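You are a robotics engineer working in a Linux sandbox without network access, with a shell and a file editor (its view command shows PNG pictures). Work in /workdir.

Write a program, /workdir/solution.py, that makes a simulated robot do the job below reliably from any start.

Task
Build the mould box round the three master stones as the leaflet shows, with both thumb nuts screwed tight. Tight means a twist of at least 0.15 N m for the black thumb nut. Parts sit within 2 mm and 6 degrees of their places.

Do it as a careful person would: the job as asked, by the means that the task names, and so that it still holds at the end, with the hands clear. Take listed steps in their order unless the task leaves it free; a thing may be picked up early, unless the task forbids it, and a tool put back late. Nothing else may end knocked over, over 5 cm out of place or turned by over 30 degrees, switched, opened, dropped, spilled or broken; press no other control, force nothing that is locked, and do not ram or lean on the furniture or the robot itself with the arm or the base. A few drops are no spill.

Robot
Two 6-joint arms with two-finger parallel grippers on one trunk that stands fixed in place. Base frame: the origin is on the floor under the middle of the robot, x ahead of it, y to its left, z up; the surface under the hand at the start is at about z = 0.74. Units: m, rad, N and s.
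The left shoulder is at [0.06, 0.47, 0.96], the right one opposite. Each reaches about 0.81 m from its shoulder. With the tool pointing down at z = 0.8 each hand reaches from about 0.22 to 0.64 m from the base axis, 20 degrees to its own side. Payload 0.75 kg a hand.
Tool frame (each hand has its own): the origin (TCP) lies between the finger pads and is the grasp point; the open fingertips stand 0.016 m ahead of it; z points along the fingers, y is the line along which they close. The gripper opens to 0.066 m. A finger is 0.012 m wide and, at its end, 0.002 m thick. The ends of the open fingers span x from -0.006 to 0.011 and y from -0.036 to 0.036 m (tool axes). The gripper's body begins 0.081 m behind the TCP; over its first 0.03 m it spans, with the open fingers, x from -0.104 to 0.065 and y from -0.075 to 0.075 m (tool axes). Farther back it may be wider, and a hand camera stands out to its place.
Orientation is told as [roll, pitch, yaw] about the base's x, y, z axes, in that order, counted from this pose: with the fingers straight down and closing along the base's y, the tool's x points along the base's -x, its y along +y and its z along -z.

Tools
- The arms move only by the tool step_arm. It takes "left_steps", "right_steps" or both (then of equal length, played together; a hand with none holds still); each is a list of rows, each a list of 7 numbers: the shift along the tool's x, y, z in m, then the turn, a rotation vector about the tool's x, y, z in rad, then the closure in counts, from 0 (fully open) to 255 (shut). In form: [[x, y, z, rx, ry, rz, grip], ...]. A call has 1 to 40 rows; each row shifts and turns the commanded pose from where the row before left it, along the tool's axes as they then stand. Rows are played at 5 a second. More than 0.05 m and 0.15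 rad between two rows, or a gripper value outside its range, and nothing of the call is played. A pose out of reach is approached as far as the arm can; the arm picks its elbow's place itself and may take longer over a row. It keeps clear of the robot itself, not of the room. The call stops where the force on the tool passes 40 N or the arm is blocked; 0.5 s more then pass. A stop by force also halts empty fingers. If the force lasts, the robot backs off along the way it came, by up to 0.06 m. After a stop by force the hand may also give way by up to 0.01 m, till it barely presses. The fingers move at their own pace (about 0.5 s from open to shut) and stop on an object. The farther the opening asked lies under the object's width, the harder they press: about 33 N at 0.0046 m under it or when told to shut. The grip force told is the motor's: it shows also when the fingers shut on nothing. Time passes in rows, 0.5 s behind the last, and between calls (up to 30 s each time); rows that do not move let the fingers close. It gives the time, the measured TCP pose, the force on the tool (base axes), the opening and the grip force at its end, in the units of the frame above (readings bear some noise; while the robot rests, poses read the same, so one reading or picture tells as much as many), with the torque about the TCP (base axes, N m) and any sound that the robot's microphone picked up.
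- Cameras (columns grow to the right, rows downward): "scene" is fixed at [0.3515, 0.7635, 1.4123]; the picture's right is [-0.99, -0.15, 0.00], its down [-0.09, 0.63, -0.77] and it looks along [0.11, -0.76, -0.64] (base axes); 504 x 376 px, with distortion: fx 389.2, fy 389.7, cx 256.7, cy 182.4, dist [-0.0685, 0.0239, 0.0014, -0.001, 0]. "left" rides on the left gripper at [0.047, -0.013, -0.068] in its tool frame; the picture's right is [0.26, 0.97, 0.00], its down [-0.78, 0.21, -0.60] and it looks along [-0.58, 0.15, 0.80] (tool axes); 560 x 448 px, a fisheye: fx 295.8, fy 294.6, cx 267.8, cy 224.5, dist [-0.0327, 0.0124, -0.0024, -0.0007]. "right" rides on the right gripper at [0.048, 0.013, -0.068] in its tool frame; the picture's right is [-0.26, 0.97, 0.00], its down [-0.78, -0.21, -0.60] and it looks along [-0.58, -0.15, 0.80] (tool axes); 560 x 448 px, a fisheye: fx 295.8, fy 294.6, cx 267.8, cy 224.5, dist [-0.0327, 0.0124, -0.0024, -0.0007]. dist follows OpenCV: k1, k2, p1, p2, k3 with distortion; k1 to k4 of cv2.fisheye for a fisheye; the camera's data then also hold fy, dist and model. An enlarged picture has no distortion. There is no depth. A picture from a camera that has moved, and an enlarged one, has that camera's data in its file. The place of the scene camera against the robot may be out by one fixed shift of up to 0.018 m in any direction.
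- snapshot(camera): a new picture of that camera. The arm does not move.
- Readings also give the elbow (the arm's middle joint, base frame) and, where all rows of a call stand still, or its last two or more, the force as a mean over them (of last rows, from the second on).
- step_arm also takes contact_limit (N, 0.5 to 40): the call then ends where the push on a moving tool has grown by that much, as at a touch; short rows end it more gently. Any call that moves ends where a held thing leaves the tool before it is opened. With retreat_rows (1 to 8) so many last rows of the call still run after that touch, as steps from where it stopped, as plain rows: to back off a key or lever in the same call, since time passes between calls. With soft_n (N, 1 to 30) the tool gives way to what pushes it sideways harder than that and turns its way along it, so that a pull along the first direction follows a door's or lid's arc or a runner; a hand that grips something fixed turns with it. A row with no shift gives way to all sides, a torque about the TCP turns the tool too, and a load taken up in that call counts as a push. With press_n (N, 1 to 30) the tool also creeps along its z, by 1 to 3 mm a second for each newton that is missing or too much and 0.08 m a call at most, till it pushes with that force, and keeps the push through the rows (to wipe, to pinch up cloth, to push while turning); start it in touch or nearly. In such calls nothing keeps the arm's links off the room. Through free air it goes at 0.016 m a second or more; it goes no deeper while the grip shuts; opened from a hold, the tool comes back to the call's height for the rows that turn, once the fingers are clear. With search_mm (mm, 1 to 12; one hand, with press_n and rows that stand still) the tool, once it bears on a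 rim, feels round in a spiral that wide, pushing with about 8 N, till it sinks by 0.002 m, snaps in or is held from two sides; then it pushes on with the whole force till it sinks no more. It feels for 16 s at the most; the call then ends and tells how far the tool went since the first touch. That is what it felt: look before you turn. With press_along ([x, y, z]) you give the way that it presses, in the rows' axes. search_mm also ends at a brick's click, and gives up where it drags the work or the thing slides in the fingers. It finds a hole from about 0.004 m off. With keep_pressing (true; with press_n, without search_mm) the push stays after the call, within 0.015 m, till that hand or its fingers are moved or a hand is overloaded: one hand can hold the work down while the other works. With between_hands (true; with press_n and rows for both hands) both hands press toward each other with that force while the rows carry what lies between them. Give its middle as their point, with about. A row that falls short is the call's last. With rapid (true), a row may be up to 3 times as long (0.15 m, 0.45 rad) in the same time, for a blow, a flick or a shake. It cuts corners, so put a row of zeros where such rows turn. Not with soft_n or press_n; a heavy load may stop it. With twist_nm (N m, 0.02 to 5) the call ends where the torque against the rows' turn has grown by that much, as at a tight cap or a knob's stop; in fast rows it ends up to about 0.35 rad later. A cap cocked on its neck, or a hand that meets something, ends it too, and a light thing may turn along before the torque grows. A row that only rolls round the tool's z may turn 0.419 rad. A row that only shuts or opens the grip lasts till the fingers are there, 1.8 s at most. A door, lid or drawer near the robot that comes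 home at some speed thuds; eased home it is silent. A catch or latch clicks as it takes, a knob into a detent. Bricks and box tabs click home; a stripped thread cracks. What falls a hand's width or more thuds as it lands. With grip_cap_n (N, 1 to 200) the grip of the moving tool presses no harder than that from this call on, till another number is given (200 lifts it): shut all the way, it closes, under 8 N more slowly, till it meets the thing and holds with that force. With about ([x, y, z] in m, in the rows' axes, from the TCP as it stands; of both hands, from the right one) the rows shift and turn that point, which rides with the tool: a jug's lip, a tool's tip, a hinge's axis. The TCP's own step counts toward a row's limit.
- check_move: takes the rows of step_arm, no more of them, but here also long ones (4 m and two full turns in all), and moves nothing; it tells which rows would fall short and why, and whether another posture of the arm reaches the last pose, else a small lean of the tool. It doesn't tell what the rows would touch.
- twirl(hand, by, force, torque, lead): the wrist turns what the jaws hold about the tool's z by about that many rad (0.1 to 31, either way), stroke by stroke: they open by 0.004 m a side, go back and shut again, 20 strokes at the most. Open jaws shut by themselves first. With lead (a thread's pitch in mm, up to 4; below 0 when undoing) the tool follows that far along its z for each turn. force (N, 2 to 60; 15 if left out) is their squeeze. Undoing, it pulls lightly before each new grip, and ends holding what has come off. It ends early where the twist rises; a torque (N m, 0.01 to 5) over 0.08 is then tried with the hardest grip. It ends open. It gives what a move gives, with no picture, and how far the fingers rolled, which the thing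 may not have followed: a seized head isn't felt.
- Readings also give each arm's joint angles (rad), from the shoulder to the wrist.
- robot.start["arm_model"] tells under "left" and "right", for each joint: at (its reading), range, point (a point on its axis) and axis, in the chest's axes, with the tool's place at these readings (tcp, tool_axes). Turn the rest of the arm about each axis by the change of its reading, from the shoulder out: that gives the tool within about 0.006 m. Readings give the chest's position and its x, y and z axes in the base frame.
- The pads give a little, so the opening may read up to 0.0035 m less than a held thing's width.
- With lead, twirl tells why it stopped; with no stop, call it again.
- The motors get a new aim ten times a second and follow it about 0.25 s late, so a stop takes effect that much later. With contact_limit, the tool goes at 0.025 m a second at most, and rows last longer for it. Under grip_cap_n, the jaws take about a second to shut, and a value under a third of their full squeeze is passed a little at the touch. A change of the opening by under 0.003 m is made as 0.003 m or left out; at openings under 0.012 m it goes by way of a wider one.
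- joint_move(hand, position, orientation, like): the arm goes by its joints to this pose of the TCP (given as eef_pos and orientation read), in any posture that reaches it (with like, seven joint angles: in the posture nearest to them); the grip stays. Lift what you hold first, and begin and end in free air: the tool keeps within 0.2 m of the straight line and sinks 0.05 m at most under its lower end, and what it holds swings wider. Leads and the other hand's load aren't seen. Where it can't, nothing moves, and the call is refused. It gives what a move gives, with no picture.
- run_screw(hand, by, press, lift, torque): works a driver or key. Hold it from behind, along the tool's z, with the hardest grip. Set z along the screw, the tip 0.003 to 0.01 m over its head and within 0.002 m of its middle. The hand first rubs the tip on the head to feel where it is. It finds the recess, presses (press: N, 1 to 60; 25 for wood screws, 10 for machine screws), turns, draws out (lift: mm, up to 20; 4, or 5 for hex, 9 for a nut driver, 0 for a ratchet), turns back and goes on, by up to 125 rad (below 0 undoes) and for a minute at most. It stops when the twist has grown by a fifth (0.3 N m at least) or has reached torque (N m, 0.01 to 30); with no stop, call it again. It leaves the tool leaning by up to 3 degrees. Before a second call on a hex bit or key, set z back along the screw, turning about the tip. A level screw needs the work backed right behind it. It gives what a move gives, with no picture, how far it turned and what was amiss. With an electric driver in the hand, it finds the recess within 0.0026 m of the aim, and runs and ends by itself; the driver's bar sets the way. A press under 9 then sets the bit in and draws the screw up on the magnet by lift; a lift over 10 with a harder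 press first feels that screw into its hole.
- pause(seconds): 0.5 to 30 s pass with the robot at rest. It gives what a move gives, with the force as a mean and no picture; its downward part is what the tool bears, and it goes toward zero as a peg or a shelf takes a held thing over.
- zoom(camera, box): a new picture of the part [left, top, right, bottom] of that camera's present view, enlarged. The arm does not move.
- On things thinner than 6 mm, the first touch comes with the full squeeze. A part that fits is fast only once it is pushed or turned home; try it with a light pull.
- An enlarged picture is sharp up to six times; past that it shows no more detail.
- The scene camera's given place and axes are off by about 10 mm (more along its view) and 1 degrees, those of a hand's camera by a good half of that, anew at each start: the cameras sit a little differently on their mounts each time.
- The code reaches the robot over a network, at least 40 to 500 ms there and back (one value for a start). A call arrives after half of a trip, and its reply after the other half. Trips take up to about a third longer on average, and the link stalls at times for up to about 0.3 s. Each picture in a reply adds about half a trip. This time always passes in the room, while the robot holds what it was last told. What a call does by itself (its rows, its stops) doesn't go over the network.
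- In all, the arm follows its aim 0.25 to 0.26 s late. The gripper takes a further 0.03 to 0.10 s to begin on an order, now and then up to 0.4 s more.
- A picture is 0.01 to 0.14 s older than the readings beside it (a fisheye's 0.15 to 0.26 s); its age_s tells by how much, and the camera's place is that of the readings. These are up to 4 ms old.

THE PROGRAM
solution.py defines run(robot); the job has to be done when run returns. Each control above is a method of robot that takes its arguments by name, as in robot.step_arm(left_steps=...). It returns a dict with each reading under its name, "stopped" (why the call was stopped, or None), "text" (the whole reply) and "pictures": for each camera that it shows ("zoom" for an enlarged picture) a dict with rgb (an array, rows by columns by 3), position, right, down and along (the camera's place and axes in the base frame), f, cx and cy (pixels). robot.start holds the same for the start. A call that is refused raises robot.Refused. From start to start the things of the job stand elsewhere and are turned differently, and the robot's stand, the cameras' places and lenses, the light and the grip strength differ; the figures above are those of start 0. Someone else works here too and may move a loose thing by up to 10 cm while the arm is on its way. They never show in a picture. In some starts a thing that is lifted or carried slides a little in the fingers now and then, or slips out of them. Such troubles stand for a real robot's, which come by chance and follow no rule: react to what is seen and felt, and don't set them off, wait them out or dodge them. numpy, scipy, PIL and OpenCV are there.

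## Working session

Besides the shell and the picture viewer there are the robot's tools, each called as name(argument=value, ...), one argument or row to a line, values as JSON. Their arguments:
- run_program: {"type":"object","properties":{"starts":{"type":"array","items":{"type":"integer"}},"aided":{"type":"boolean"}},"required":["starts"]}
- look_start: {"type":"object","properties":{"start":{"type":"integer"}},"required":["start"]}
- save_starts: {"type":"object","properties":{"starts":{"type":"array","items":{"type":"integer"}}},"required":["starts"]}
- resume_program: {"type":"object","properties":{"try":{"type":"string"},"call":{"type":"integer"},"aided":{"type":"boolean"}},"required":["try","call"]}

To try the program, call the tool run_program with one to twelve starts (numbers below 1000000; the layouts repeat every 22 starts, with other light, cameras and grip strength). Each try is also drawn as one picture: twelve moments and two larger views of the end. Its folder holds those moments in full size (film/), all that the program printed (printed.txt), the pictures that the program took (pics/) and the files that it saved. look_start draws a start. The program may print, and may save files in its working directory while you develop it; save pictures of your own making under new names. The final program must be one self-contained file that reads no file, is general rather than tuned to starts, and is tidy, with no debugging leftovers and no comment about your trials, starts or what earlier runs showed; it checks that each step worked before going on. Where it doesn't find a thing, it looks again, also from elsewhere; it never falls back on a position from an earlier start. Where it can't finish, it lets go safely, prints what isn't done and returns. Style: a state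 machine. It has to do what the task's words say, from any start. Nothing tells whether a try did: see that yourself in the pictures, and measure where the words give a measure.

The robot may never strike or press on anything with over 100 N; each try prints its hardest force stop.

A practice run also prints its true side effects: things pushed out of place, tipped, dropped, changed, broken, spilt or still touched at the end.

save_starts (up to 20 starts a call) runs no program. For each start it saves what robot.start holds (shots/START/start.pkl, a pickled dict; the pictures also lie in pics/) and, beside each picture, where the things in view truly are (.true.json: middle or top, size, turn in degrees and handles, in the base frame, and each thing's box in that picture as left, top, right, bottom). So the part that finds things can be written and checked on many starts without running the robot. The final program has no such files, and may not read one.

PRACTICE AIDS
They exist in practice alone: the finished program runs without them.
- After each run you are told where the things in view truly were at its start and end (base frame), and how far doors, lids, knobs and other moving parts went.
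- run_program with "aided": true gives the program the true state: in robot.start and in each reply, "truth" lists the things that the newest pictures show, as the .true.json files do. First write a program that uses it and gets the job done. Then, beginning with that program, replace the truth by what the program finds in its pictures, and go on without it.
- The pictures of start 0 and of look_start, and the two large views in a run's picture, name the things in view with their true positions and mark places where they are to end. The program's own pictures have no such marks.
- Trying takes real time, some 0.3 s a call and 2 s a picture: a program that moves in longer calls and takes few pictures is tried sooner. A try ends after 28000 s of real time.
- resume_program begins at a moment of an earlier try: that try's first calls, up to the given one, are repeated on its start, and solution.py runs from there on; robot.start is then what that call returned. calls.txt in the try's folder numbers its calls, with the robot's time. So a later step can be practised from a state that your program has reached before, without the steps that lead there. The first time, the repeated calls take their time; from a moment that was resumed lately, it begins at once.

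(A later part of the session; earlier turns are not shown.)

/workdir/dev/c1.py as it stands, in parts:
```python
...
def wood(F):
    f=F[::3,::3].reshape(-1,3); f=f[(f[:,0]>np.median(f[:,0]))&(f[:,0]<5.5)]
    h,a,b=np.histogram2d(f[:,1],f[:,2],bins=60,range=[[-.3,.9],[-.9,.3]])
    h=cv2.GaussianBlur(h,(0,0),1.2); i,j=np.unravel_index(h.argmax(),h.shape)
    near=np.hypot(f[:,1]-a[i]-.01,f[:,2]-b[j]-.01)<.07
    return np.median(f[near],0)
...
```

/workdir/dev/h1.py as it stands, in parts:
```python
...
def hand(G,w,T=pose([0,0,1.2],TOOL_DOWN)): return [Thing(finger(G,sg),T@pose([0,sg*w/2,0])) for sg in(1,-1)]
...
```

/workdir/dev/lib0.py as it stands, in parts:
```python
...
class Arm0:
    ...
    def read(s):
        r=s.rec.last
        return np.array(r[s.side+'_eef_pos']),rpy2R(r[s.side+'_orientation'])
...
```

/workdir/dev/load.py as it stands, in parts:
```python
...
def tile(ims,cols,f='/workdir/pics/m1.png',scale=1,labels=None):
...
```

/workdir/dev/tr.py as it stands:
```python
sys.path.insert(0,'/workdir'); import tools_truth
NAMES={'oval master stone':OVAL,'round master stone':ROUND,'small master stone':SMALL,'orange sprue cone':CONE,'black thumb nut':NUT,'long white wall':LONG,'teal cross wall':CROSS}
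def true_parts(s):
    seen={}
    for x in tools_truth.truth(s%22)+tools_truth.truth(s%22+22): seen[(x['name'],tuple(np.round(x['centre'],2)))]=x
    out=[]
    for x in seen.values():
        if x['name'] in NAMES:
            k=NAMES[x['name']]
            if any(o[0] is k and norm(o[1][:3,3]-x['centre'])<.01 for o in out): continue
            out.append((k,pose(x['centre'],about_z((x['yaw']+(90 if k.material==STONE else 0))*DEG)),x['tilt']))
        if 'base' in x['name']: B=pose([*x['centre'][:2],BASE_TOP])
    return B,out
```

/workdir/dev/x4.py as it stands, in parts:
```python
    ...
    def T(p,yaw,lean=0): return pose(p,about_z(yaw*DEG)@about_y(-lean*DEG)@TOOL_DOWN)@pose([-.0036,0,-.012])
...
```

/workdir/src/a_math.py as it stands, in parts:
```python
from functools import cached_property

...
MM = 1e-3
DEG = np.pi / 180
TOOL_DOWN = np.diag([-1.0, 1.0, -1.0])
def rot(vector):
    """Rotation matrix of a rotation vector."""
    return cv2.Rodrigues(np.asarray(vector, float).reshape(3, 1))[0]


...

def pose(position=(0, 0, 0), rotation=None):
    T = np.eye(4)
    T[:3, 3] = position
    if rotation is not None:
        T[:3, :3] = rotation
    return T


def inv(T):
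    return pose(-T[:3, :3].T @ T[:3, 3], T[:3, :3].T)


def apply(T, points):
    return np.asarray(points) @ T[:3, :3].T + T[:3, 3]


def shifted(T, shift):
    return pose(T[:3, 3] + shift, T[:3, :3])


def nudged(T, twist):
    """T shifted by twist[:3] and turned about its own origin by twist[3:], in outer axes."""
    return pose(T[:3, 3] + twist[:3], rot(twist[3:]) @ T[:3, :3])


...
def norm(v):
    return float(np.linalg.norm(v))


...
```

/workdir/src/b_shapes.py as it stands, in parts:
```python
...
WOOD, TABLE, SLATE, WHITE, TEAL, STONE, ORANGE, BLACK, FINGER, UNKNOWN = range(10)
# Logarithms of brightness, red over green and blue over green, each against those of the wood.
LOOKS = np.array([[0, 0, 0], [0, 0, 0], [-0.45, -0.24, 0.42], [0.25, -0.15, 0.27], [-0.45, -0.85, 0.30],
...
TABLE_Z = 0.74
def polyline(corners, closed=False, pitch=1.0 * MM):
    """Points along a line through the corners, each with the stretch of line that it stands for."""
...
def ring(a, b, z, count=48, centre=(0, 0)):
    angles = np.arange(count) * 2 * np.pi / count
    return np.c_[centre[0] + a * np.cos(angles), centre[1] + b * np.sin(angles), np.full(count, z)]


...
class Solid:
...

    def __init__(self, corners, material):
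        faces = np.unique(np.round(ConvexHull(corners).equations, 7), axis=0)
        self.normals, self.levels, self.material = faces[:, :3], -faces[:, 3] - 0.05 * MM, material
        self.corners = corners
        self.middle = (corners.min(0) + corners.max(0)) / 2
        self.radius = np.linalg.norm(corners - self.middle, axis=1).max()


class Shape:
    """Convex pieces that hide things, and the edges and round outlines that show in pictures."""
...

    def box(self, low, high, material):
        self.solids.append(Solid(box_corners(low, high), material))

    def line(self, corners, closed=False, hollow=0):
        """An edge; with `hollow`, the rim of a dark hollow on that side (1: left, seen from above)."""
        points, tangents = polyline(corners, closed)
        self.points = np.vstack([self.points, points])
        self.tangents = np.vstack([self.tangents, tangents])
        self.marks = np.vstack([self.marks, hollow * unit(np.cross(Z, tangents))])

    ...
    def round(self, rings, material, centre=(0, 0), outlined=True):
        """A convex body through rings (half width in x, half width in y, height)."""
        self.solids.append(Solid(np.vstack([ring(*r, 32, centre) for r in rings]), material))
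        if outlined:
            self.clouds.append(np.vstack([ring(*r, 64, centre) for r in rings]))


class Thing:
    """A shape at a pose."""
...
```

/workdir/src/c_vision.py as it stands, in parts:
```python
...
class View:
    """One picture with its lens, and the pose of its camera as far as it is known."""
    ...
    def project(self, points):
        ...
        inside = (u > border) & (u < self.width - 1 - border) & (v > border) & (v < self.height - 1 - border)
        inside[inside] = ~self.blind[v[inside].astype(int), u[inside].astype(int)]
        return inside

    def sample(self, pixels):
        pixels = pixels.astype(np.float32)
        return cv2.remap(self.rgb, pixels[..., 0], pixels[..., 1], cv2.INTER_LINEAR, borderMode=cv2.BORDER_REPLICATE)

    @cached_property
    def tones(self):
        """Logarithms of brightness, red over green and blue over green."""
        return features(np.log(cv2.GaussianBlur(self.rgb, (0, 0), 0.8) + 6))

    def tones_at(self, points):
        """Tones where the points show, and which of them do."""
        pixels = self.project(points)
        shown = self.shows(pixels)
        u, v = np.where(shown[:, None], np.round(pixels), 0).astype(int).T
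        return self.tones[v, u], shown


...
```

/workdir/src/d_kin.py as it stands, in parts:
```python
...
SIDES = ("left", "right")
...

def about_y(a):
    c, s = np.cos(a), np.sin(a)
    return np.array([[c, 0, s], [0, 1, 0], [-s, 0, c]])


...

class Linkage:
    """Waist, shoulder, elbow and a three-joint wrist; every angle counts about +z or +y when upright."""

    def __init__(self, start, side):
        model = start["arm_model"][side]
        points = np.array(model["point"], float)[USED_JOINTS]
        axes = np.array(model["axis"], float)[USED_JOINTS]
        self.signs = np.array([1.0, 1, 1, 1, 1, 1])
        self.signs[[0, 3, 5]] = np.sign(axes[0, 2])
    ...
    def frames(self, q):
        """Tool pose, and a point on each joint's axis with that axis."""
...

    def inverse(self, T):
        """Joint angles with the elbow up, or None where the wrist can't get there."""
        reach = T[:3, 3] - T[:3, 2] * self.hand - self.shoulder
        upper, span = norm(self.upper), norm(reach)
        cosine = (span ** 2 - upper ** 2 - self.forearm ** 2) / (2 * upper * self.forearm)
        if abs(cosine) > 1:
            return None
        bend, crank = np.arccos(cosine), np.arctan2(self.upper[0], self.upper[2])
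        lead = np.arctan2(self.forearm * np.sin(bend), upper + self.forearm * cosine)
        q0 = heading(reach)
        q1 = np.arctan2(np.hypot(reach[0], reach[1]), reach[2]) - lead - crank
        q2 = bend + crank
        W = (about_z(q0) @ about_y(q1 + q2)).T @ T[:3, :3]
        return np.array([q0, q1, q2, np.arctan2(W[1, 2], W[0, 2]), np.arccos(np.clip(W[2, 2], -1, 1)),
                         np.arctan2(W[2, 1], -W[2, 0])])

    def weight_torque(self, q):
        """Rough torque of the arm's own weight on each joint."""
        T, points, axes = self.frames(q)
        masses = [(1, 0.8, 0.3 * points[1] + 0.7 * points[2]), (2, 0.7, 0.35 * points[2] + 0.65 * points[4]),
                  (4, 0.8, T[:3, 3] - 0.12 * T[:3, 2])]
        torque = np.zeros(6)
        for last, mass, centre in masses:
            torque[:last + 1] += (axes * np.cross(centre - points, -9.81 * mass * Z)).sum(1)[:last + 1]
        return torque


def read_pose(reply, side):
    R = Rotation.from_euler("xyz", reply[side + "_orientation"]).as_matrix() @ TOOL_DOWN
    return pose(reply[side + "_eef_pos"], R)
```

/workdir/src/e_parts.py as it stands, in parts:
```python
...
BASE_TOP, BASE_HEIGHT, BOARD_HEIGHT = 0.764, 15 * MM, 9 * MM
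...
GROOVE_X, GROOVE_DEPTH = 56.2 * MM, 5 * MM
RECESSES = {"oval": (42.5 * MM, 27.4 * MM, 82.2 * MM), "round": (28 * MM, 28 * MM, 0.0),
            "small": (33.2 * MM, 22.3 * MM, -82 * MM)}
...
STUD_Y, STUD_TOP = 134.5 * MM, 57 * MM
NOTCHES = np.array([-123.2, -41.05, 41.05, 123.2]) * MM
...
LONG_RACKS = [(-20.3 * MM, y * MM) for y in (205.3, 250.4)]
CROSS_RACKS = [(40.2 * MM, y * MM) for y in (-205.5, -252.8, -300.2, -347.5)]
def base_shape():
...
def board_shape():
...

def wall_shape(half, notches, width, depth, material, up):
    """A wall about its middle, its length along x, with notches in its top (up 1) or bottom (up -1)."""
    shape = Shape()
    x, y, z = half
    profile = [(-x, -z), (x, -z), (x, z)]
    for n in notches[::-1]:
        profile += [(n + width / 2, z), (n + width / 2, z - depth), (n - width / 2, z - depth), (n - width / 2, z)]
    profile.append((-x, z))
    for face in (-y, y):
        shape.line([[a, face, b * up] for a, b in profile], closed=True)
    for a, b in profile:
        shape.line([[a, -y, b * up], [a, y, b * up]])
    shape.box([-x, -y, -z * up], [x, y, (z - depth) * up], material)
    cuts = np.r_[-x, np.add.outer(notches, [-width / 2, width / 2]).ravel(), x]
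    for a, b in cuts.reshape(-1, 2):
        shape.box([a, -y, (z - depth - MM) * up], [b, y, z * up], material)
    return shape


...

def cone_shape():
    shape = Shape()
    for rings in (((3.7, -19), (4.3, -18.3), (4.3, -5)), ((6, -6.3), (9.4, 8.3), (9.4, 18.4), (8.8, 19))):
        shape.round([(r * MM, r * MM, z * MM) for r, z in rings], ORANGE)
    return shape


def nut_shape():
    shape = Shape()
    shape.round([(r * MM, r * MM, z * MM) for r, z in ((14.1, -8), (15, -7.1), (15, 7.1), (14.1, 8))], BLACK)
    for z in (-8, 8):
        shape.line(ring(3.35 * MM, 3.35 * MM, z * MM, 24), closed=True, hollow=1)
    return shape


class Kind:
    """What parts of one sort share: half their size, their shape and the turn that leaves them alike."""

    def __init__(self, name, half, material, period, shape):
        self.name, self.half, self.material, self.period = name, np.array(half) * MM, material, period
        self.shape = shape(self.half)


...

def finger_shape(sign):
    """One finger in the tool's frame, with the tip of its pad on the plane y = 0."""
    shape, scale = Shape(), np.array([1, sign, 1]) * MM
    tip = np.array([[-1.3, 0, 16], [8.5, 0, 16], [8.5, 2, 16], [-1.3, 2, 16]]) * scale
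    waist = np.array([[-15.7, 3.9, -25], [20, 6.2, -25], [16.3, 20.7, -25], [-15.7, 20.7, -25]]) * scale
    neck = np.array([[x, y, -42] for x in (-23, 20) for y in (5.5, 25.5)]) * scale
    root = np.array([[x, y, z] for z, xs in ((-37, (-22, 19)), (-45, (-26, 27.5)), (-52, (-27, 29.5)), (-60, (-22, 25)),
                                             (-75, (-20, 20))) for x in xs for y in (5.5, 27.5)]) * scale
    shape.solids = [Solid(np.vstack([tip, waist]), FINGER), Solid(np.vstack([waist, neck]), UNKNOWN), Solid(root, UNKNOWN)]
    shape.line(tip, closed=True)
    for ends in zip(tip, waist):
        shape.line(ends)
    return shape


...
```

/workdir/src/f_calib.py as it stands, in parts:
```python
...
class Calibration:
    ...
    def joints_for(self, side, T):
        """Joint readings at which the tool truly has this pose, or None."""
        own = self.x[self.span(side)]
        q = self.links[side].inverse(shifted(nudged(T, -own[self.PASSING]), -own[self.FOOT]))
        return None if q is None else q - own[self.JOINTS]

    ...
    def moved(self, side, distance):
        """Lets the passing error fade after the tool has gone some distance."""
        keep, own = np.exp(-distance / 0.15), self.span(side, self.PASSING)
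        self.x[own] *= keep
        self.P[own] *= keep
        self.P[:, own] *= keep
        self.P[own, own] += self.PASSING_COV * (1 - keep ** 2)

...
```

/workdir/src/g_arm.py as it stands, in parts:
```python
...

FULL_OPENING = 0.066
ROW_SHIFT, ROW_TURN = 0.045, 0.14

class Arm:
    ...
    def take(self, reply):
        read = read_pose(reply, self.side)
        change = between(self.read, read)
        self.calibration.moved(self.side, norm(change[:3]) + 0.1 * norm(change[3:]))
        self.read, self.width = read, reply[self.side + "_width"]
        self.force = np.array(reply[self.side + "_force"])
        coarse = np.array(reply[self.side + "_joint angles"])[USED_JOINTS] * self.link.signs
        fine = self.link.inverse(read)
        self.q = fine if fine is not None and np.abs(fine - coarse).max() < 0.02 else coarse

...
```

```bash
cd /workdir; python3 - <<'E'
s=open('src/d_kin.py').read()
a=s.index('    def inverse(self, T):'); b=s.index('    def weight_torque')
s=s[:a]+'''    def inverse(self, T):
        """Joint angles, elbow up, for one pose or an array of them; NaN where the wrist can't get there."""
        reach = T[..., :3, 3] - T[..., :3, 2] * self.hand - self.shoulder
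        upper, level = norm(self.upper), np.hypot(reach[..., 0], reach[..., 1])
        cosine = (level ** 2 + reach[..., 2] ** 2 - upper ** 2 - self.forearm ** 2) / (2 * upper * self.forearm)
        cosine = np.where(np.abs(cosine) < 1, cosine, np.nan)
        bend, crank = np.arccos(cosine), np.arctan2(self.upper[0], self.upper[2])
        lead = np.arctan2(self.forearm * np.sin(bend), upper + self.forearm * cosine)
        q0 = np.arctan2(reach[..., 1], reach[..., 0])
        q1 = np.arctan2(level, reach[..., 2]) - lead - crank
        q2 = bend + crank
        W = about_y(-q1 - q2) @ about_z(-q0) @ T[..., :3, :3]
        return np.stack([q0, q1, q2, np.arctan2(W[..., 1, 2], W[..., 0, 2]), np.arccos(np.clip(W[..., 2, 2], -1, 1)),
                         np.arctan2(W[..., 2, 1], -W[..., 2, 0])], -1)

    def strain(self, q):
        """What it costs to work at these joint angles; infinite out of reach or close to a limit."""
        room = np.minimum(q - self.limits[:, 0], self.limits[:, 1] - q).min(-1)
        bend = q[..., 2] - np.arctan2(self.upper[0], self.upper[2])
        cost = ramp(room, 0.4, 0.1) + 2 * ramp(bend, 0.9, 0.4) + ramp(q[..., 4], 0.6, 0.25) + 0.05 * q[..., 5] ** 2
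        return np.where(np.isnan(cost), np.inf, cost)

'''+s[b:]
a=s.index('def about_y'); b=s.index('class Linkage')
s=s[:a]+s[b:]
open('src/d_kin.py','w').write(s)
s=open('src/a_math.py').read()
s=s.replace('''def pose(position''','''def about(i, j, angle):
    """Rotations that turn axis i toward axis j, for one angle or an array of them."""
    R = np.tile(np.eye(3), np.shape(angle) + (1, 1))
    R[..., i, i] = R[..., j, j] = np.cos(angle)
    R[..., j, i] = np.sin(angle)
    R[..., i, j] = -R[..., j, i]
    return R


about_x, about_y, about_z = (partial(about, i, j) for i, j in ((1, 2), (2, 0), (0, 1)))


def pose(position''')
s=s.replace('import cached_property','import cached_property, partial')
s=s.replace('''def shifted(T, shift):
    return pose(T[:3, 3] + shift, T[:3, :3])''','''def shifted(T, shift):
    return pose(shift) @ T''')
s=s.replace('''    return pose(T[:3, 3] + twist[:3], rot(twist[3:]) @ T[:3, :3])''','''    moved = shifted(T, twist[:3])
    moved[..., :3, :3] = rot(twist[3:]) @ T[..., :3, :3]
    return moved''')
s+='''

def ramp(value, easy, limit):
    """A cost that grows from 0 at `easy` to 1 at `limit`, and is infinite beyond."""
    share = np.maximum((value - easy) / (limit - easy), 0)
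    return np.where(share > 1, np.inf, share ** 2)
'''
open('src/a_math.py','w').write(s)
s=open('src/f_calib.py').read()
s=s.replace('''has this pose, or None."""''','''has this pose."""''').replace("return None if q is None else q - own[self.JOINTS]","return q - own[self.JOINTS]")
open('src/f_calib.py','w').write(s)
s=open('src/g_arm.py').read()
s=s.replace("fine if fine is not None and np.abs","fine if np.abs")
open('src/g_arm.py','w').write(s)
E
cat > dev/t0.py <<'E'
exec(open('/workdir/dev/load.py').read())
st=pickle.load(open('/workdir/shots/0/start.pkl','rb'))
for s in SIDES:
    K=Linkage(st,s); print(K.shoulder,K.upper,K.forearm,K.hand,K.limits.T,K.signs)
    print(K.inverse(read_pose(st,s)), K.strain(K.inverse(read_pose(st,s))))
for b in(.3,.4,.5,.7,.9): print(b,np.sqrt(norm(K.upper)**2+K.forearm**2+2*norm(K.upper)*K.forearm*np.cos(b)))
E
python3 dev/t0.py
```

```text
[0.06 0.47 0.96] [ 0.06 -0.    0.3 ] 0.29998763307843207 0.19971326946399928 [[-3.054 -1.815  0.035 -3.054 -1.833 -3.054]
 [ 3.054  1.222  3.107  3.054  2.199  3.054]] [-1.  1.  1. -1.  1. -1.]
[-0.587  0.086  1.515  0.001  1.552 -0.587] 0.01725282728270212
[ 0.06 -0.47  0.96] [0.06 0.   0.3 ] 0.29996353111670093 0.19971572296642048 [[-3.054 -1.815  0.035 -3.054 -1.833 -3.054]
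 [ 3.054  1.222  3.107  3.054  2.199  3.054]] [1. 1. 1. 1. 1. 1.]
[ 0.905  0.291  1.252 -0.002  1.61   0.905] 0.0409814404929455
0.3 0.5990437232398604
0.4 0.5937706474741248
0.5 0.5870136079692185
0.7 0.5691188839889786
0.9 0.5455384119633081
```

```bash
cd /workdir; cat > dev/v3.py <<'E'
exec(open('/workdir/dev/load.py').read()); exec(open('/workdir/dev/tr.py').read())
S=pickle.load(open('/workdir/dev/s1.pkl','rb'))
ims=[];lab=[]
for s,side,cam,tool,b in S:
    if s not in(0,4,6,17,18,13): continue
    st=pickle.load(open(f'/workdir/shots/{s}/start.pkl','rb'))
    B,P=true_parts(s)
    g=np.stack(np.meshgrid(np.arange(.85,-.85,-.003),np.arange(.5,-.4,-.003)),-1); sh=g.shape[:2]
    p=np.c_[g[...,1].ravel()+B[0,3],g[...,0].ravel()+B[1,3],np.full(g[...,0].size,.74)]
    for v,l in[(View(st['pictures'][side],cam),side)]+([(View(st['pictures']['scene']),'scene')] if side=='right' else []):
        im=np.clip(v.sample(v.project(p).reshape(*sh,2)),0,255).astype(np.uint8).copy()
        for y in(-.6,-.5,.5,.6): cv2.line(im,(int((.85-y)/.003),0),(int((.85-y)/.003),400),(255,0,0),1)
        for x in(-.25,.175): cv2.line(im,(0,int((.5-x)/.003)),(600,int((.5-x)/.003)),(255,0,0),1)
        ims.append(im); lab.append(f'{s} {l}')
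tile(ims,3,labels=lab)
E
python3 dev/v3.py
```

```text
(no output)
```

View /workdir/pics/m1.png

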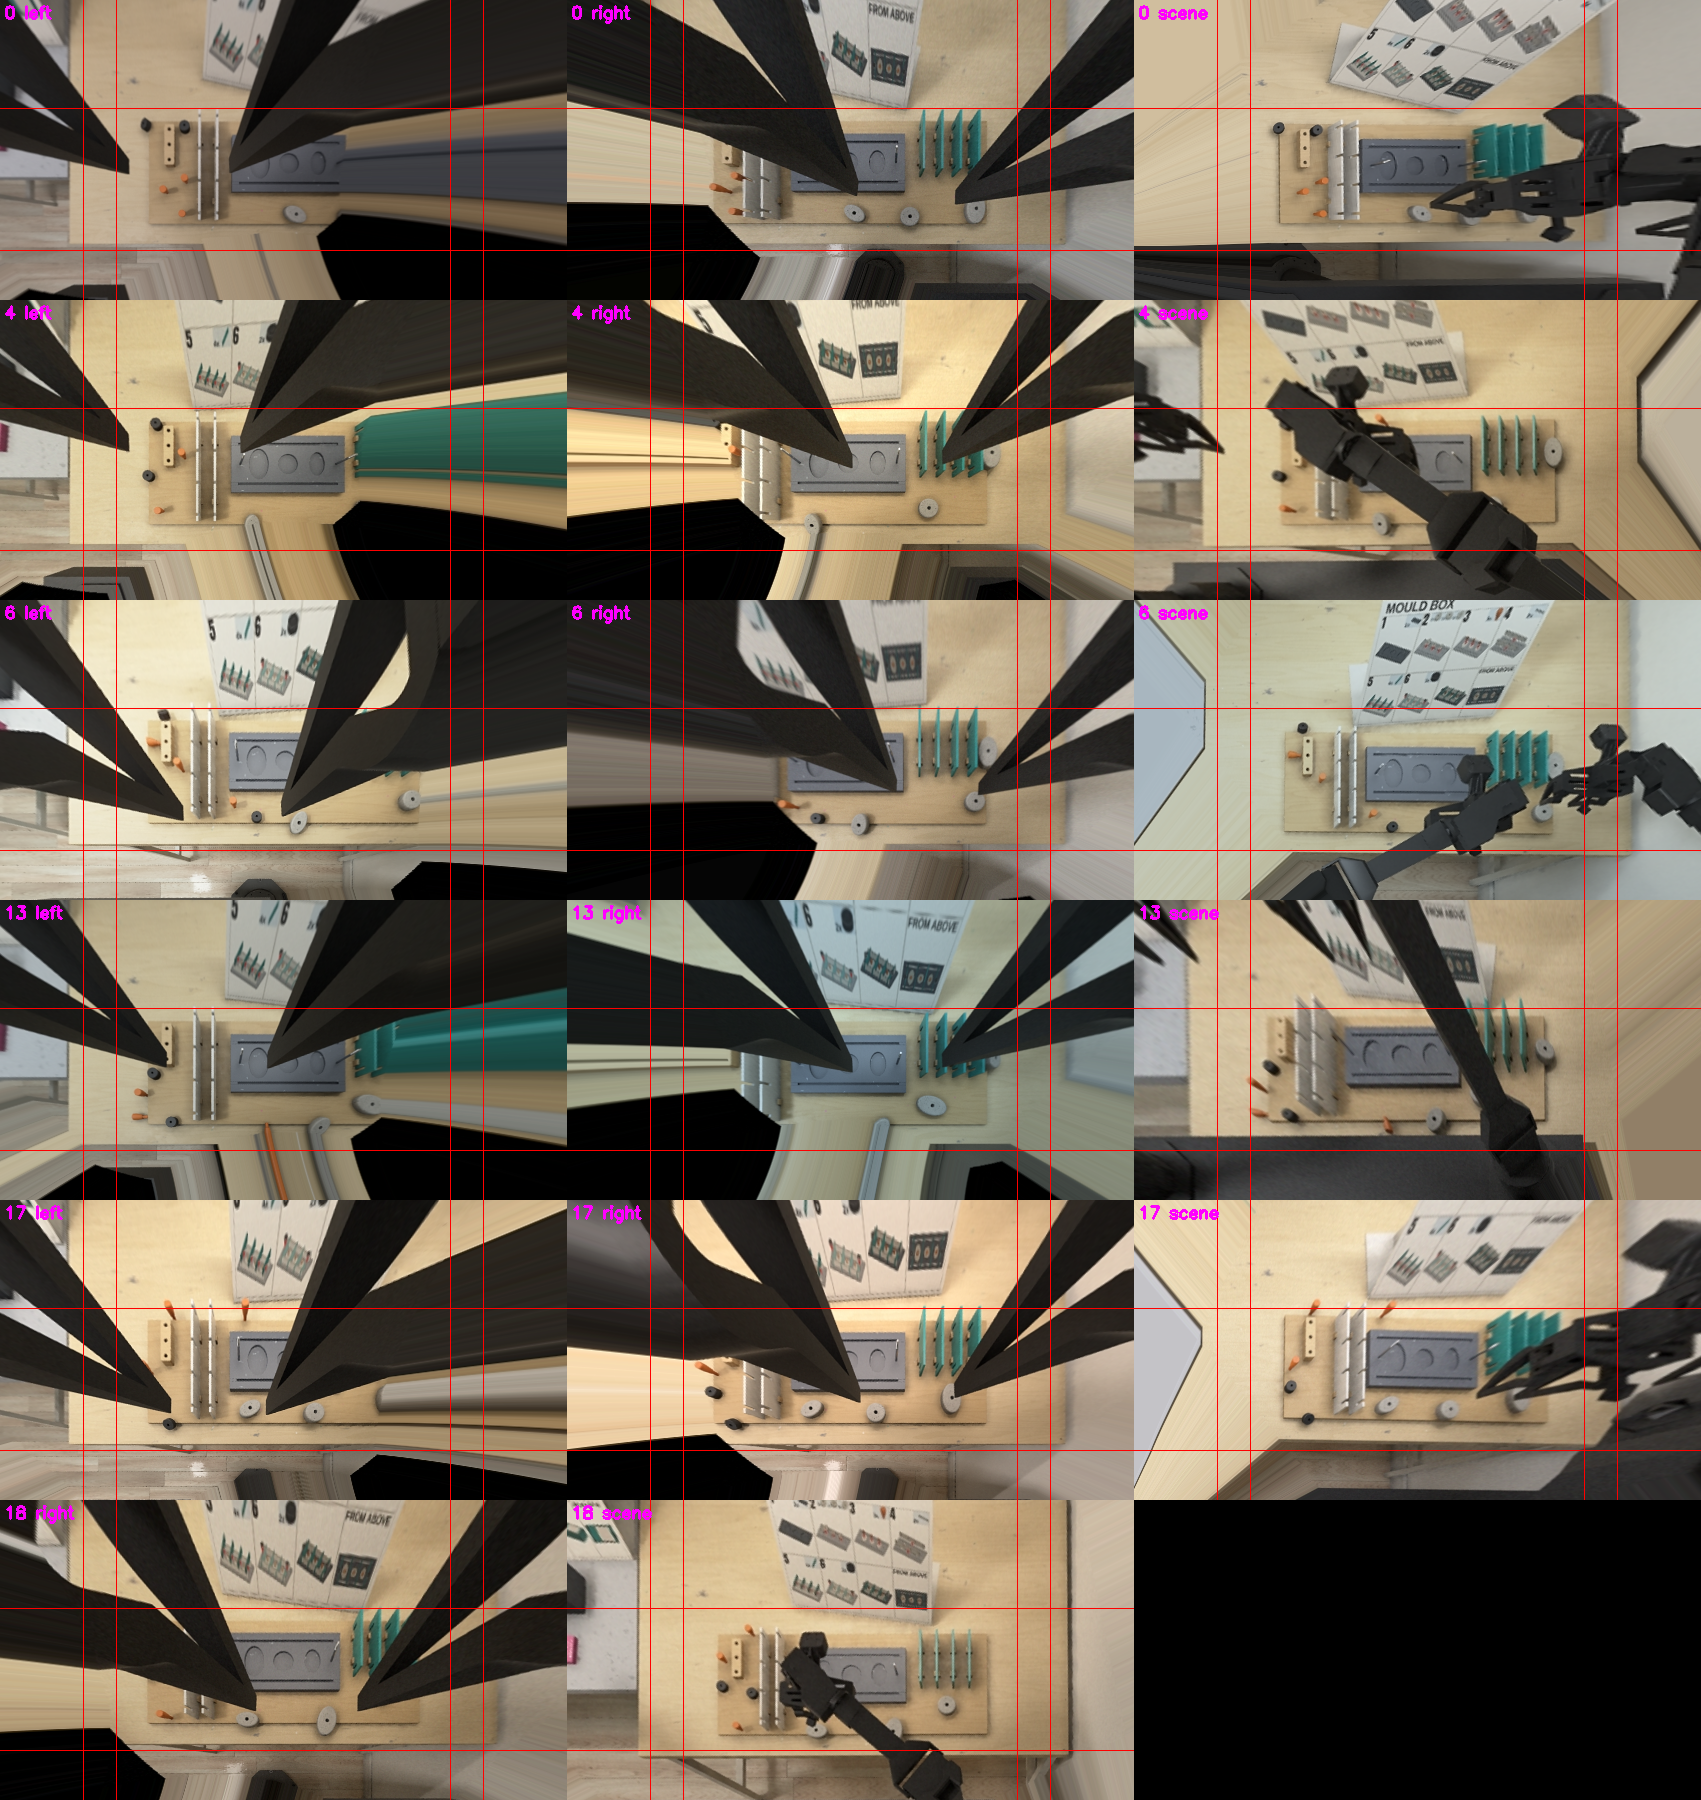

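```bash
cd /workdir; python3 - <<'E'
s=open('src/b_shapes.py').read()
s=s.replace('''    def __init__(self, corners, material):
        faces''','''    def __init__(self, corners, material, rounded=False):
        faces''')
s=s.replace('''        self.corners = corners
        self.middle = (corners.min(0) + corners.max(0)) / 2
        self.radius = np.linalg.norm(corners - self.middle, axis=1).max()
''','''        self.corners, self.rounded = corners, rounded
        self.middle, self.half = (corners.max(0) + corners.min(0)) / 2, np.ptp(corners, axis=0) / 2
        self.radius = np.linalg.norm(corners - self.middle, axis=1).max()

    def distance(self, points):
        """Distance of points from the box, or the cylinder, round this piece; negative inside."""
        offset = np.abs(points - self.middle)
        out = offset - self.half
        if self.rounded:
            scale = np.hypot(*(offset[:, :2] / self.half[:2]).T) + 1e-9
            out = np.c_[np.hypot(*offset[:, :2].T) * (1 - 1 / scale), out[:, 2]]
        return np.linalg.norm(np.maximum(out, 0), axis=1) + np.minimum(out.max(1), 0)
''')
s=s.replace("for r in rings]), material))","for r in rings]), material, True))")
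s=s.replace('''    def box(self, low, high, material):''','''    @cached_property
    def corners(self):
        return np.vstack([solid.corners for solid in self.solids])

    def box(self, low, high, material):''')
a=s.index('# Logarithms of brightness'); b=s.index('TRUST =')
s=s[:a]+'''# Logarithms of brightness, red over green and blue over green, each against those of the board's wood.
LOOKS = np.array([[0, 0, 0], [0.09, -0.046, 0.071], [-0.22, -0.16, 0.30], [0.33, -0.115, 0.205], [-0.22, -0.68, 0.21],
                  [0.05, -0.115, 0.2], [-0.1, 0.36, -0.27], [-0.8, -0.12, 0.21], [-0.9, -0.085, 0.16], [0, 0, 0]])
SHADE = 0.45
'''+s[b:]
open('src/b_shapes.py','w').write(s)
s=open('src/e_parts.py').read()
a=s.index('class Kind'); b=s.index('def finger_shape')
s=s[:a]+'''def holds(leans, places):
    """Tool poses on a part, with their costs, for leans in degrees and (x, z, cost) of the fingertips on it."""
    poses = [pose([x * MM, 0, z * MM], about_y(-lean * DEG) @ TOOL_DOWN) @ pose(-FINGERTIP)
             for x, z, _ in places for lean in leans]
    costs = [cost + ((lean - 10) / 45) ** 2 for _, _, cost in places for lean in leans]
    return np.array(poses), np.array(costs)


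class Kind:
    """What parts of one sort share: size, shape, the turns that leave them alike, and the ways to hold them."""

    def __init__(self, name, half, shape, places, spare):
        self.name, self.half = name, np.array(half) * MM
        self.shape = shape(self.half)
        self.material = self.shape.solids[0].material
        self.round = half[0] == half[1]
        self.turns = np.array([pose(rotation=about_z(a * DEG)) for a in range(0, 360, 10 if self.round else 180)])
        self.holds, self.hold_costs = holds((-35, -25, -12, 0, 10, 20, 30, 38, 45, 50, 55), places)
        self.width = 2 * self.half[1]
        self.opening = min(self.width + 2 * spare * MM, FULL_OPENING)


def along(offsets, height, easy):
    return [(sign * x, height, (x / easy) ** 2) for x in offsets for sign in ((1, -1) if x else (1,))]


FULL_OPENING, FINGERTIP = 66 * MM, np.array([3.6, 0, 13]) * MM
BASE_SHAPE, BOARD_SHAPE = base_shape(), board_shape()
OVAL = Kind("oval stone", (41.7, 26.7, 9), stone_shape, [(0, 2, 0)], 7)
ROUND = Kind("round stone", (27.25, 27.25, 9), stone_shape, [(0, 2, 0)], 7)
SMALL = Kind("small stone", (32.3, 21.4, 9), stone_shape, [(0, 2, 0)], 7)
CONE = Kind("cone", (9.5, 9.5, 19), cone_shape, [(0, 10, 0)], 7)
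NUT = Kind("thumb nut", (15, 15, 8), nut_shape, [(0, 0, 0)], 7)
LONG = Kind("long wall", (140, 3, 25), partial(wall_shape, NOTCHES, 7 * MM, 22 * MM, WHITE, 1),
            along((0, 20, 60, 72, 85, 100), 11, 40), 7)
CROSS = Kind("cross wall", (75, 3, 22.5), partial(wall_shape, GROOVE_X * np.array([-1, 1]), 7.6 * MM, 23.5 * MM, TEAL, -1),
             along((0, 12, 24, 32, 40), 9, 40), 6)
WALLS = (LONG, CROSS)


def room_shapes():
    """Where the leaflet stands behind the board, and the wall at the table's end."""
    leaflet, wall = Shape(), Shape()
    leaflet.box([0, -0.29, 0], [0.2, 0.32, 0.31], UNKNOWN)
    wall.box([-0.8, -0.8, -0.1], [0.6, -0.63, 0.8], UNKNOWN)
    return [Thing(leaflet, pose([0.165, 0, TABLE_Z - BASE_TOP], about_y(27 * DEG))), Thing(wall, pose())]


ROOM = room_shapes()


'''+s[b:]
s=s.replace("def wall_shape(half, notches, width, depth, material, up):","def wall_shape(notches, width, depth, material, up, half):").replace("def cone_shape():","def cone_shape(_):").replace("def nut_shape():","def nut_shape(_):")
open('src/e_parts.py','w').write(s)
s=open('src/g_arm.py').read().replace("FULL_OPENING = 0.066\n","")
open('src/g_arm.py','w').write(s)
E
cat > src/j_space.py <<'E'

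# ---------------------------------------------------------------- room to move


def finger_balls():
    """Balls (x, y, z, radius) that fill the finger on the +y side, its tip's pad on the plane y = 0."""
    profile = np.array([[-70, -21, 21, 5.5, 27], [-55, -27, 29, 5.5, 26], [-35, -21, 20, 5, 23],
                        [-20, -14, 18.6, 3.5, 16.5], [0, -6.6, 12.7, 1.5, 7.5], [16, -1.3, 8.5, 0, 2.4]])
    balls = []
    for z in (14.7, 11, 6, 0, -7, -15, -24, -34, -45, -56, -68):
        low, high, inner, outer = (np.interp(z, profile[:, 0], column) for column in profile[:, 1:].T)
        radius = (outer - inner) / 2
        balls += [(x, inner + radius, z, radius) for x in np.linspace(low + radius, high - radius, 3)]
    return np.array(balls) * MM


FINGER_BALLS = finger_balls()
BODY_BALLS = np.array([(x, y, -93, 18) for x in (-22, 4) for y in (-60, -36, -12, 12, 36, 60)]
                      + [(48, y, -86, 19) for y in (-14, 0, 14)] + [(25, 0, -105, 22)]
                      + [(x, y, -117, 22) for x in (-55, -95) for y in (-20, 20)]
                      + [(0, 0, z, 40) for z in (-135, -165, -200)]) * MM


def hand_balls(opening):
    finger = FINGER_BALLS + [0, opening / 2, 0, 0]
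    return np.vstack([finger, finger * [1, -1, 1, 1], BODY_BALLS])


def load_balls(kind, grip):
    """Small balls along the outside of a part that sits at `grip` in the tool's frame."""
    a, b, h = kind.half
    if kind in WALLS:
        points = np.vstack([polyline([[-a, 0, z], [a, 0, z]], pitch=10 * MM)[0] for z in (b - h, h - b)])
    else:
        points = np.vstack([ring(a - 3 * MM, b - 3 * MM, z, 12) for z in (3 * MM - h, h - 3 * MM)])
    return np.c_[apply(grip, points), np.full(len(points), 3 * MM)]


def carry(tools, balls):
    """The balls as they lie for each of the tool poses."""
    centres = balls[:, :3] @ np.swapaxes(tools[..., :3, :3], -1, -2) + tools[..., None, :3, 3]
    return np.concatenate([centres, np.broadcast_to(balls[:, 3:], centres.shape[:-1] + (1,))], -1)


def gaps(balls, things, far=0.02):
    """How far each ball is from the table and the things, up to `far`."""
    flat = balls.reshape(-1, 4)
    gap = np.minimum(flat[:, 2] - flat[:, 3] - TABLE_Z, far)
    low, high = (flat[:, :3] + sign * (flat[:, 3:] + far) for sign in (-1, 1))
    for thing in things:
        corners = apply(thing.T, thing.shape.corners)
        near = np.flatnonzero(low[:, 2] < corners[:, 2].max())
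        near = near[(low[near] < corners.max(0)).all(1) & (high[near] > corners.min(0)).all(1)]
        if len(near):
            local, radius = apply(inv(thing.T), flat[near, :3]), flat[near, 3]
            for solid in thing.shape.solids:
                close = np.flatnonzero((np.abs(local - solid.middle) - solid.half).max(1) < radius + far)
                gap[near[close]] = np.minimum(gap[near[close]], solid.distance(local[close]) - radius[close])
    return gap.reshape(balls.shape[:-1])


def limb_balls(link, q, opening):
    """Balls that fill a whole arm and its hand."""
    T, joints, _ = link.frames(q)
    bones = np.vstack([np.linspace(joints[1], joints[2], 5), np.linspace(joints[2], joints[4], 6)])
    return np.vstack([np.c_[bones, np.full(len(bones), 0.045)], carry(T, hand_balls(opening))])


def ball_gap(some, others):
    distance = np.linalg.norm(some[:, None, :3] - others[:, :3], axis=2)
    return float((distance - some[:, 3:] - others[:, 3]).min())
E
cat > dev/pl0.py <<'E'
exec(open('/workdir/dev/load.py').read()); exec(open('/workdir/dev/tr.py').read())
st=pickle.load(open('/workdir/shots/0/start.pkl','rb'))
K={s:Linkage(st,s) for s in SIDES}
def seat(kind,x,y,z,yaw=0): return kind,pose([x,y,z],about_z(yaw))
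SE=[seat(k,0,RECESSES[n][2],.004) for k,n in((OVAL,'oval'),(ROUND,'round'),(SMALL,'small'))]+[seat(CONE,0,r[2],.021) for r in RECESSES.values()]+[seat(LONG,x,0,.02,np.pi/2) for x in(GROOVE_X,-GROOVE_X)]+[seat(CROSS,0,y,.0225) for y in NOTCHES[::-1]]+[seat(NUT,0,y,.053) for y in(STUD_Y,-STUD_Y)]
def costs(side,kind,T,things,lift=.03):
    tools=(T@kind.turns)[None]@kind.holds[:,None]
    c=np.zeros(tools.shape[:2])
    for h,w in((0,1),(lift,.2)): c+=w*K[side].strain(K[side].inverse(shifted(tools,Z*h)))
    ok=np.isfinite(c); hb=hand_balls(kind.opening)
    g=np.min([gaps(carry(shifted(tools[ok],Z*h),hb),things) for h in(0,.012,.03)],0)
    g[:,:3]+=.003; g[:,33:36]+=.003
    own=gaps(carry(shifted(kind.holds,Z),BODY_BALLS),[Thing(kind.shape,pose(Z))]).min(1)
    c[ok]+=2*ramp(g.min(1),.008,.002)
    return c+(kind.hold_costs+ramp(own,.008,.003))[:,None]
for bx,by in((.463,.009),(.463,-.091),(.513,.009),(.513,-.091),(.563,.009),(.563,-.041),(.563,-.141)):
    B=pose([bx,by,BASE_TOP]); th=[Thing(BASE_SHAPE,B),Thing(BOARD_SHAPE,B)]+[Thing(t.shape,B@t.T) for t in ROOM]
    print('base',bx,by); out={s:'' for s in SIDES}; t0=time.time()
    racks=[seat(LONG,x,y,.01) for x,y in LONG_RACKS]+[seat(CROSS,x,y,.0075) for x,y in CROSS_RACKS]
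    for i,(kind,L) in enumerate(SE+racks):
        if i>=len(SE): th=th[:4]+[Thing(k.shape,B@l) for k,l in racks if l is not L]
        for s in SIDES:
            c=costs(s,kind,B@L,th).min(1); j=c.argmin()
            h=kind.holds[j]; lean=np.degrees(np.arctan2(h[0,2],-h[2,2])); off=apply(h,FINGERTIP)[0]*1e3
            out[s]+=' %s%s'%('|' if i in(3,6,8,12,14,16) else '','%3.0f/%-4.0f'%(lean,off) if np.isfinite(c[j]) and kind in WALLS else '%3.0f'%lean if np.isfinite(c[j]) else '  -     ' if kind in WALLS else '  -')
        th=th+[Thing(kind.shape,B@L)]
    for s in SIDES: print(' ',s[0],out[s])
print(time.time()-t0)
E
python3 dev/pl0.py
```

```text
base 0.463 0.009
  l   38  20   - | 10  20  38 | 38/-20   10/0    | 10/-24   20/0     38/-12    -      | 10  50 | 10/0     10/0    |  -        -        -        -     
  r    -  20 -25 | 38  30  10 | 38/-20   20/0    |  -       45/0     20/0     10/-24  | 55  10 |  -        -      | 10/0     10/0     10/0     10/0   
base 0.463 -0.091
  l   38  38   - | 30  38   - | 55/-60   38/0    | 20/-24   45/0      -        -      | 20   - | 10/0     10/0    |  -        -        -        -     
  r   38  10 -25 | 20  10  10 | 20/0     10/0    | 38/-12   20/0     10/0     10/-24  | 30  10 |  -        -      | 10/0     10/0     10/0     10/0   
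base 0.513 0.009
  l   38  30   - | 20  30  45 | 45/-60   30/0    | 10/-24   30/0     45/-12    -      | 10  55 | 10/0     10/0    |  -        -        -        -     
  r    -  30 -25 | 45  30  20 | 50/-60   30/0    |  -        -       30/-12   10/-24  |  -  10 |  -        -      | 10/0     10/0     10/0     10/0   
base 0.513 -0.091
  l   45  45   - | 30  45   - |  -       45/-20  | 20/-24    -        -        -      | 20   - | 10/0     10/0    |  -        -        -        -     
  r   38  10 -25 | 30  20  10 | 38/-20   10/0    | 45/-12   30/0     10/0     10/-24  | 38  10 |  -        -      | 10/0     10/0     10/0     10/0   
base 0.563 0.009
  l   38  38   - | 30  38   - |  -       38/0    | 20/-24   38/-12    -        -      | 20   - | 10/0     10/0    |  -        -        -        -     
  r    -  38  38 |  -  38  30 |  -       38/-20  |  -        -       38/-12   20/-24  |  -  20 |  -        -      | 20/0     20/0     10/0     10/0   
base 0.563 -0.041
  l   38  45   - | 38  45   - |  -       45/-20  | 20/-24   45/-12    -        -      | 30   - | 10/0     10/0    |  -        -        -        -     
  r    -  30  30 | 45  30  20 |  -       30/0    |  -       45/-12   30/-12   10/-24  |  -  10 |  -        -      | 20/0     10/0     10/0     10/0   
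base 0.563 -0.141
  l    -   -   - | 55   -   - |  -       55/-85  |  -        -        -        -      | 45   - | 30/0     20/0    |  -        -        -        -     
  r   38  20 -25 | 30  20  10 | 45/-20   10/0    | 45/-12   30/0     20/0     10/-24  | 38  10 |  -        -      | 10/0     10/0     10/0     10/0   
0.3384439945220947
```

```bash
cd /workdir; sed -n '1,/^for bx,by/p' dev/pl0.py | head -n -1 > dev/pl1.py; cat >> dev/pl1.py <<'E'
for bx,by,side in((.563,-.041,'right'),(.563,.009,'left')):
  B=pose([bx,by,BASE_TOP]); th=[Thing(BASE_SHAPE,B),Thing(BOARD_SHAPE,B)]+[Thing(t.shape,B@t.T) for t in ROOM]
  kind,L=SE[6]; tools=(B@L@kind.turns)[None]@kind.holds[:,None]; q=K[side].inverse(tools)
  own=gaps(carry(shifted(kind.holds,Z),BODY_BALLS),[Thing(kind.shape,pose(Z))]).min(1)
  for j,t in zip(*np.nonzero(np.isfinite(q[...,0]+q[...,2])&(q[...,2]>.45))):
    h=kind.holds[j]; print(side,'%.0f %.0f'%(np.degrees(np.arctan2(h[0,2],-h[2,2])),apply(h,FINGERTIP)[0]*1e3),q[j,t],K[side].strain(q[j,t]),own[j].round(3),gaps(carry(tools[j,t],hand_balls(.02)),th).min().round(3))
E
python3 dev/pl1.py
```

```text
right 50 -60 [ 0.357  1.251  0.532  0.898  1.163 -1.508] inf 0.01 0.02
right 55 -60 [ 0.338  1.248  0.589  1.013  1.145 -1.605] inf 0.008 0.018
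right 45 -72 [ 0.358  1.227  0.535  0.797  1.183 -1.453] inf 0.02 0.02
right 50 -72 [ 0.338  1.215  0.605  0.911  1.154 -1.552] inf 0.02 0.018
right 55 -72 [ 0.319  1.218  0.65   1.024  1.144 -1.645] inf 0.02 0.017
right -35 85 [0.373 1.233 0.459 0.596 1.259 1.812] inf 0.02 0.02
right 38 -85 [ 0.368  1.223  0.487  0.654  1.236 -1.362] inf 0.02 0.02
right 45 -85 [ 0.337  1.189  0.613  0.81   1.171 -1.499] inf 0.02 0.02
right 50 -85 [ 0.317  1.184  0.668  0.923  1.151 -1.593] inf 0.02 0.019
right 55 -85 [ 0.298  1.191  0.705  1.033  1.147 -1.683] inf 0.02 0.019
right -35 100 [0.35  1.178 0.57  0.609 1.227 1.758] inf 0.02 0.02
right 38 -100 [ 0.345  1.172  0.589  0.668  1.21  -1.415] inf 0.02 0.02
right 45 -100 [ 0.313  1.154  0.684  0.822  1.163 -1.545] inf 0.02 0.02
right 50 -100 [ 0.292  1.155  0.728  0.933  1.151 -1.635] inf 0.02 0.02
right 55 -100 [ 0.273  1.166  0.757  1.041  1.153 -1.722] inf 0.02 0.02
left 50 -85 [-0.368  1.277  0.479 -0.888  1.171  1.478] inf 0.02 0.019
left 55 -85 [-0.35   1.268  0.547 -1.005  1.147  1.579] inf 0.02 0.019
left 45 -100 [-0.364  1.241  0.507 -0.792  1.189  1.437] inf 0.02 0.02
left 50 -100 [-0.344  1.226  0.583 -0.907  1.156  1.538] inf 0.02 0.02
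left 55 -100 [-0.326  1.227  0.631 -1.021  1.144  1.633] inf 0.02 0.02
```

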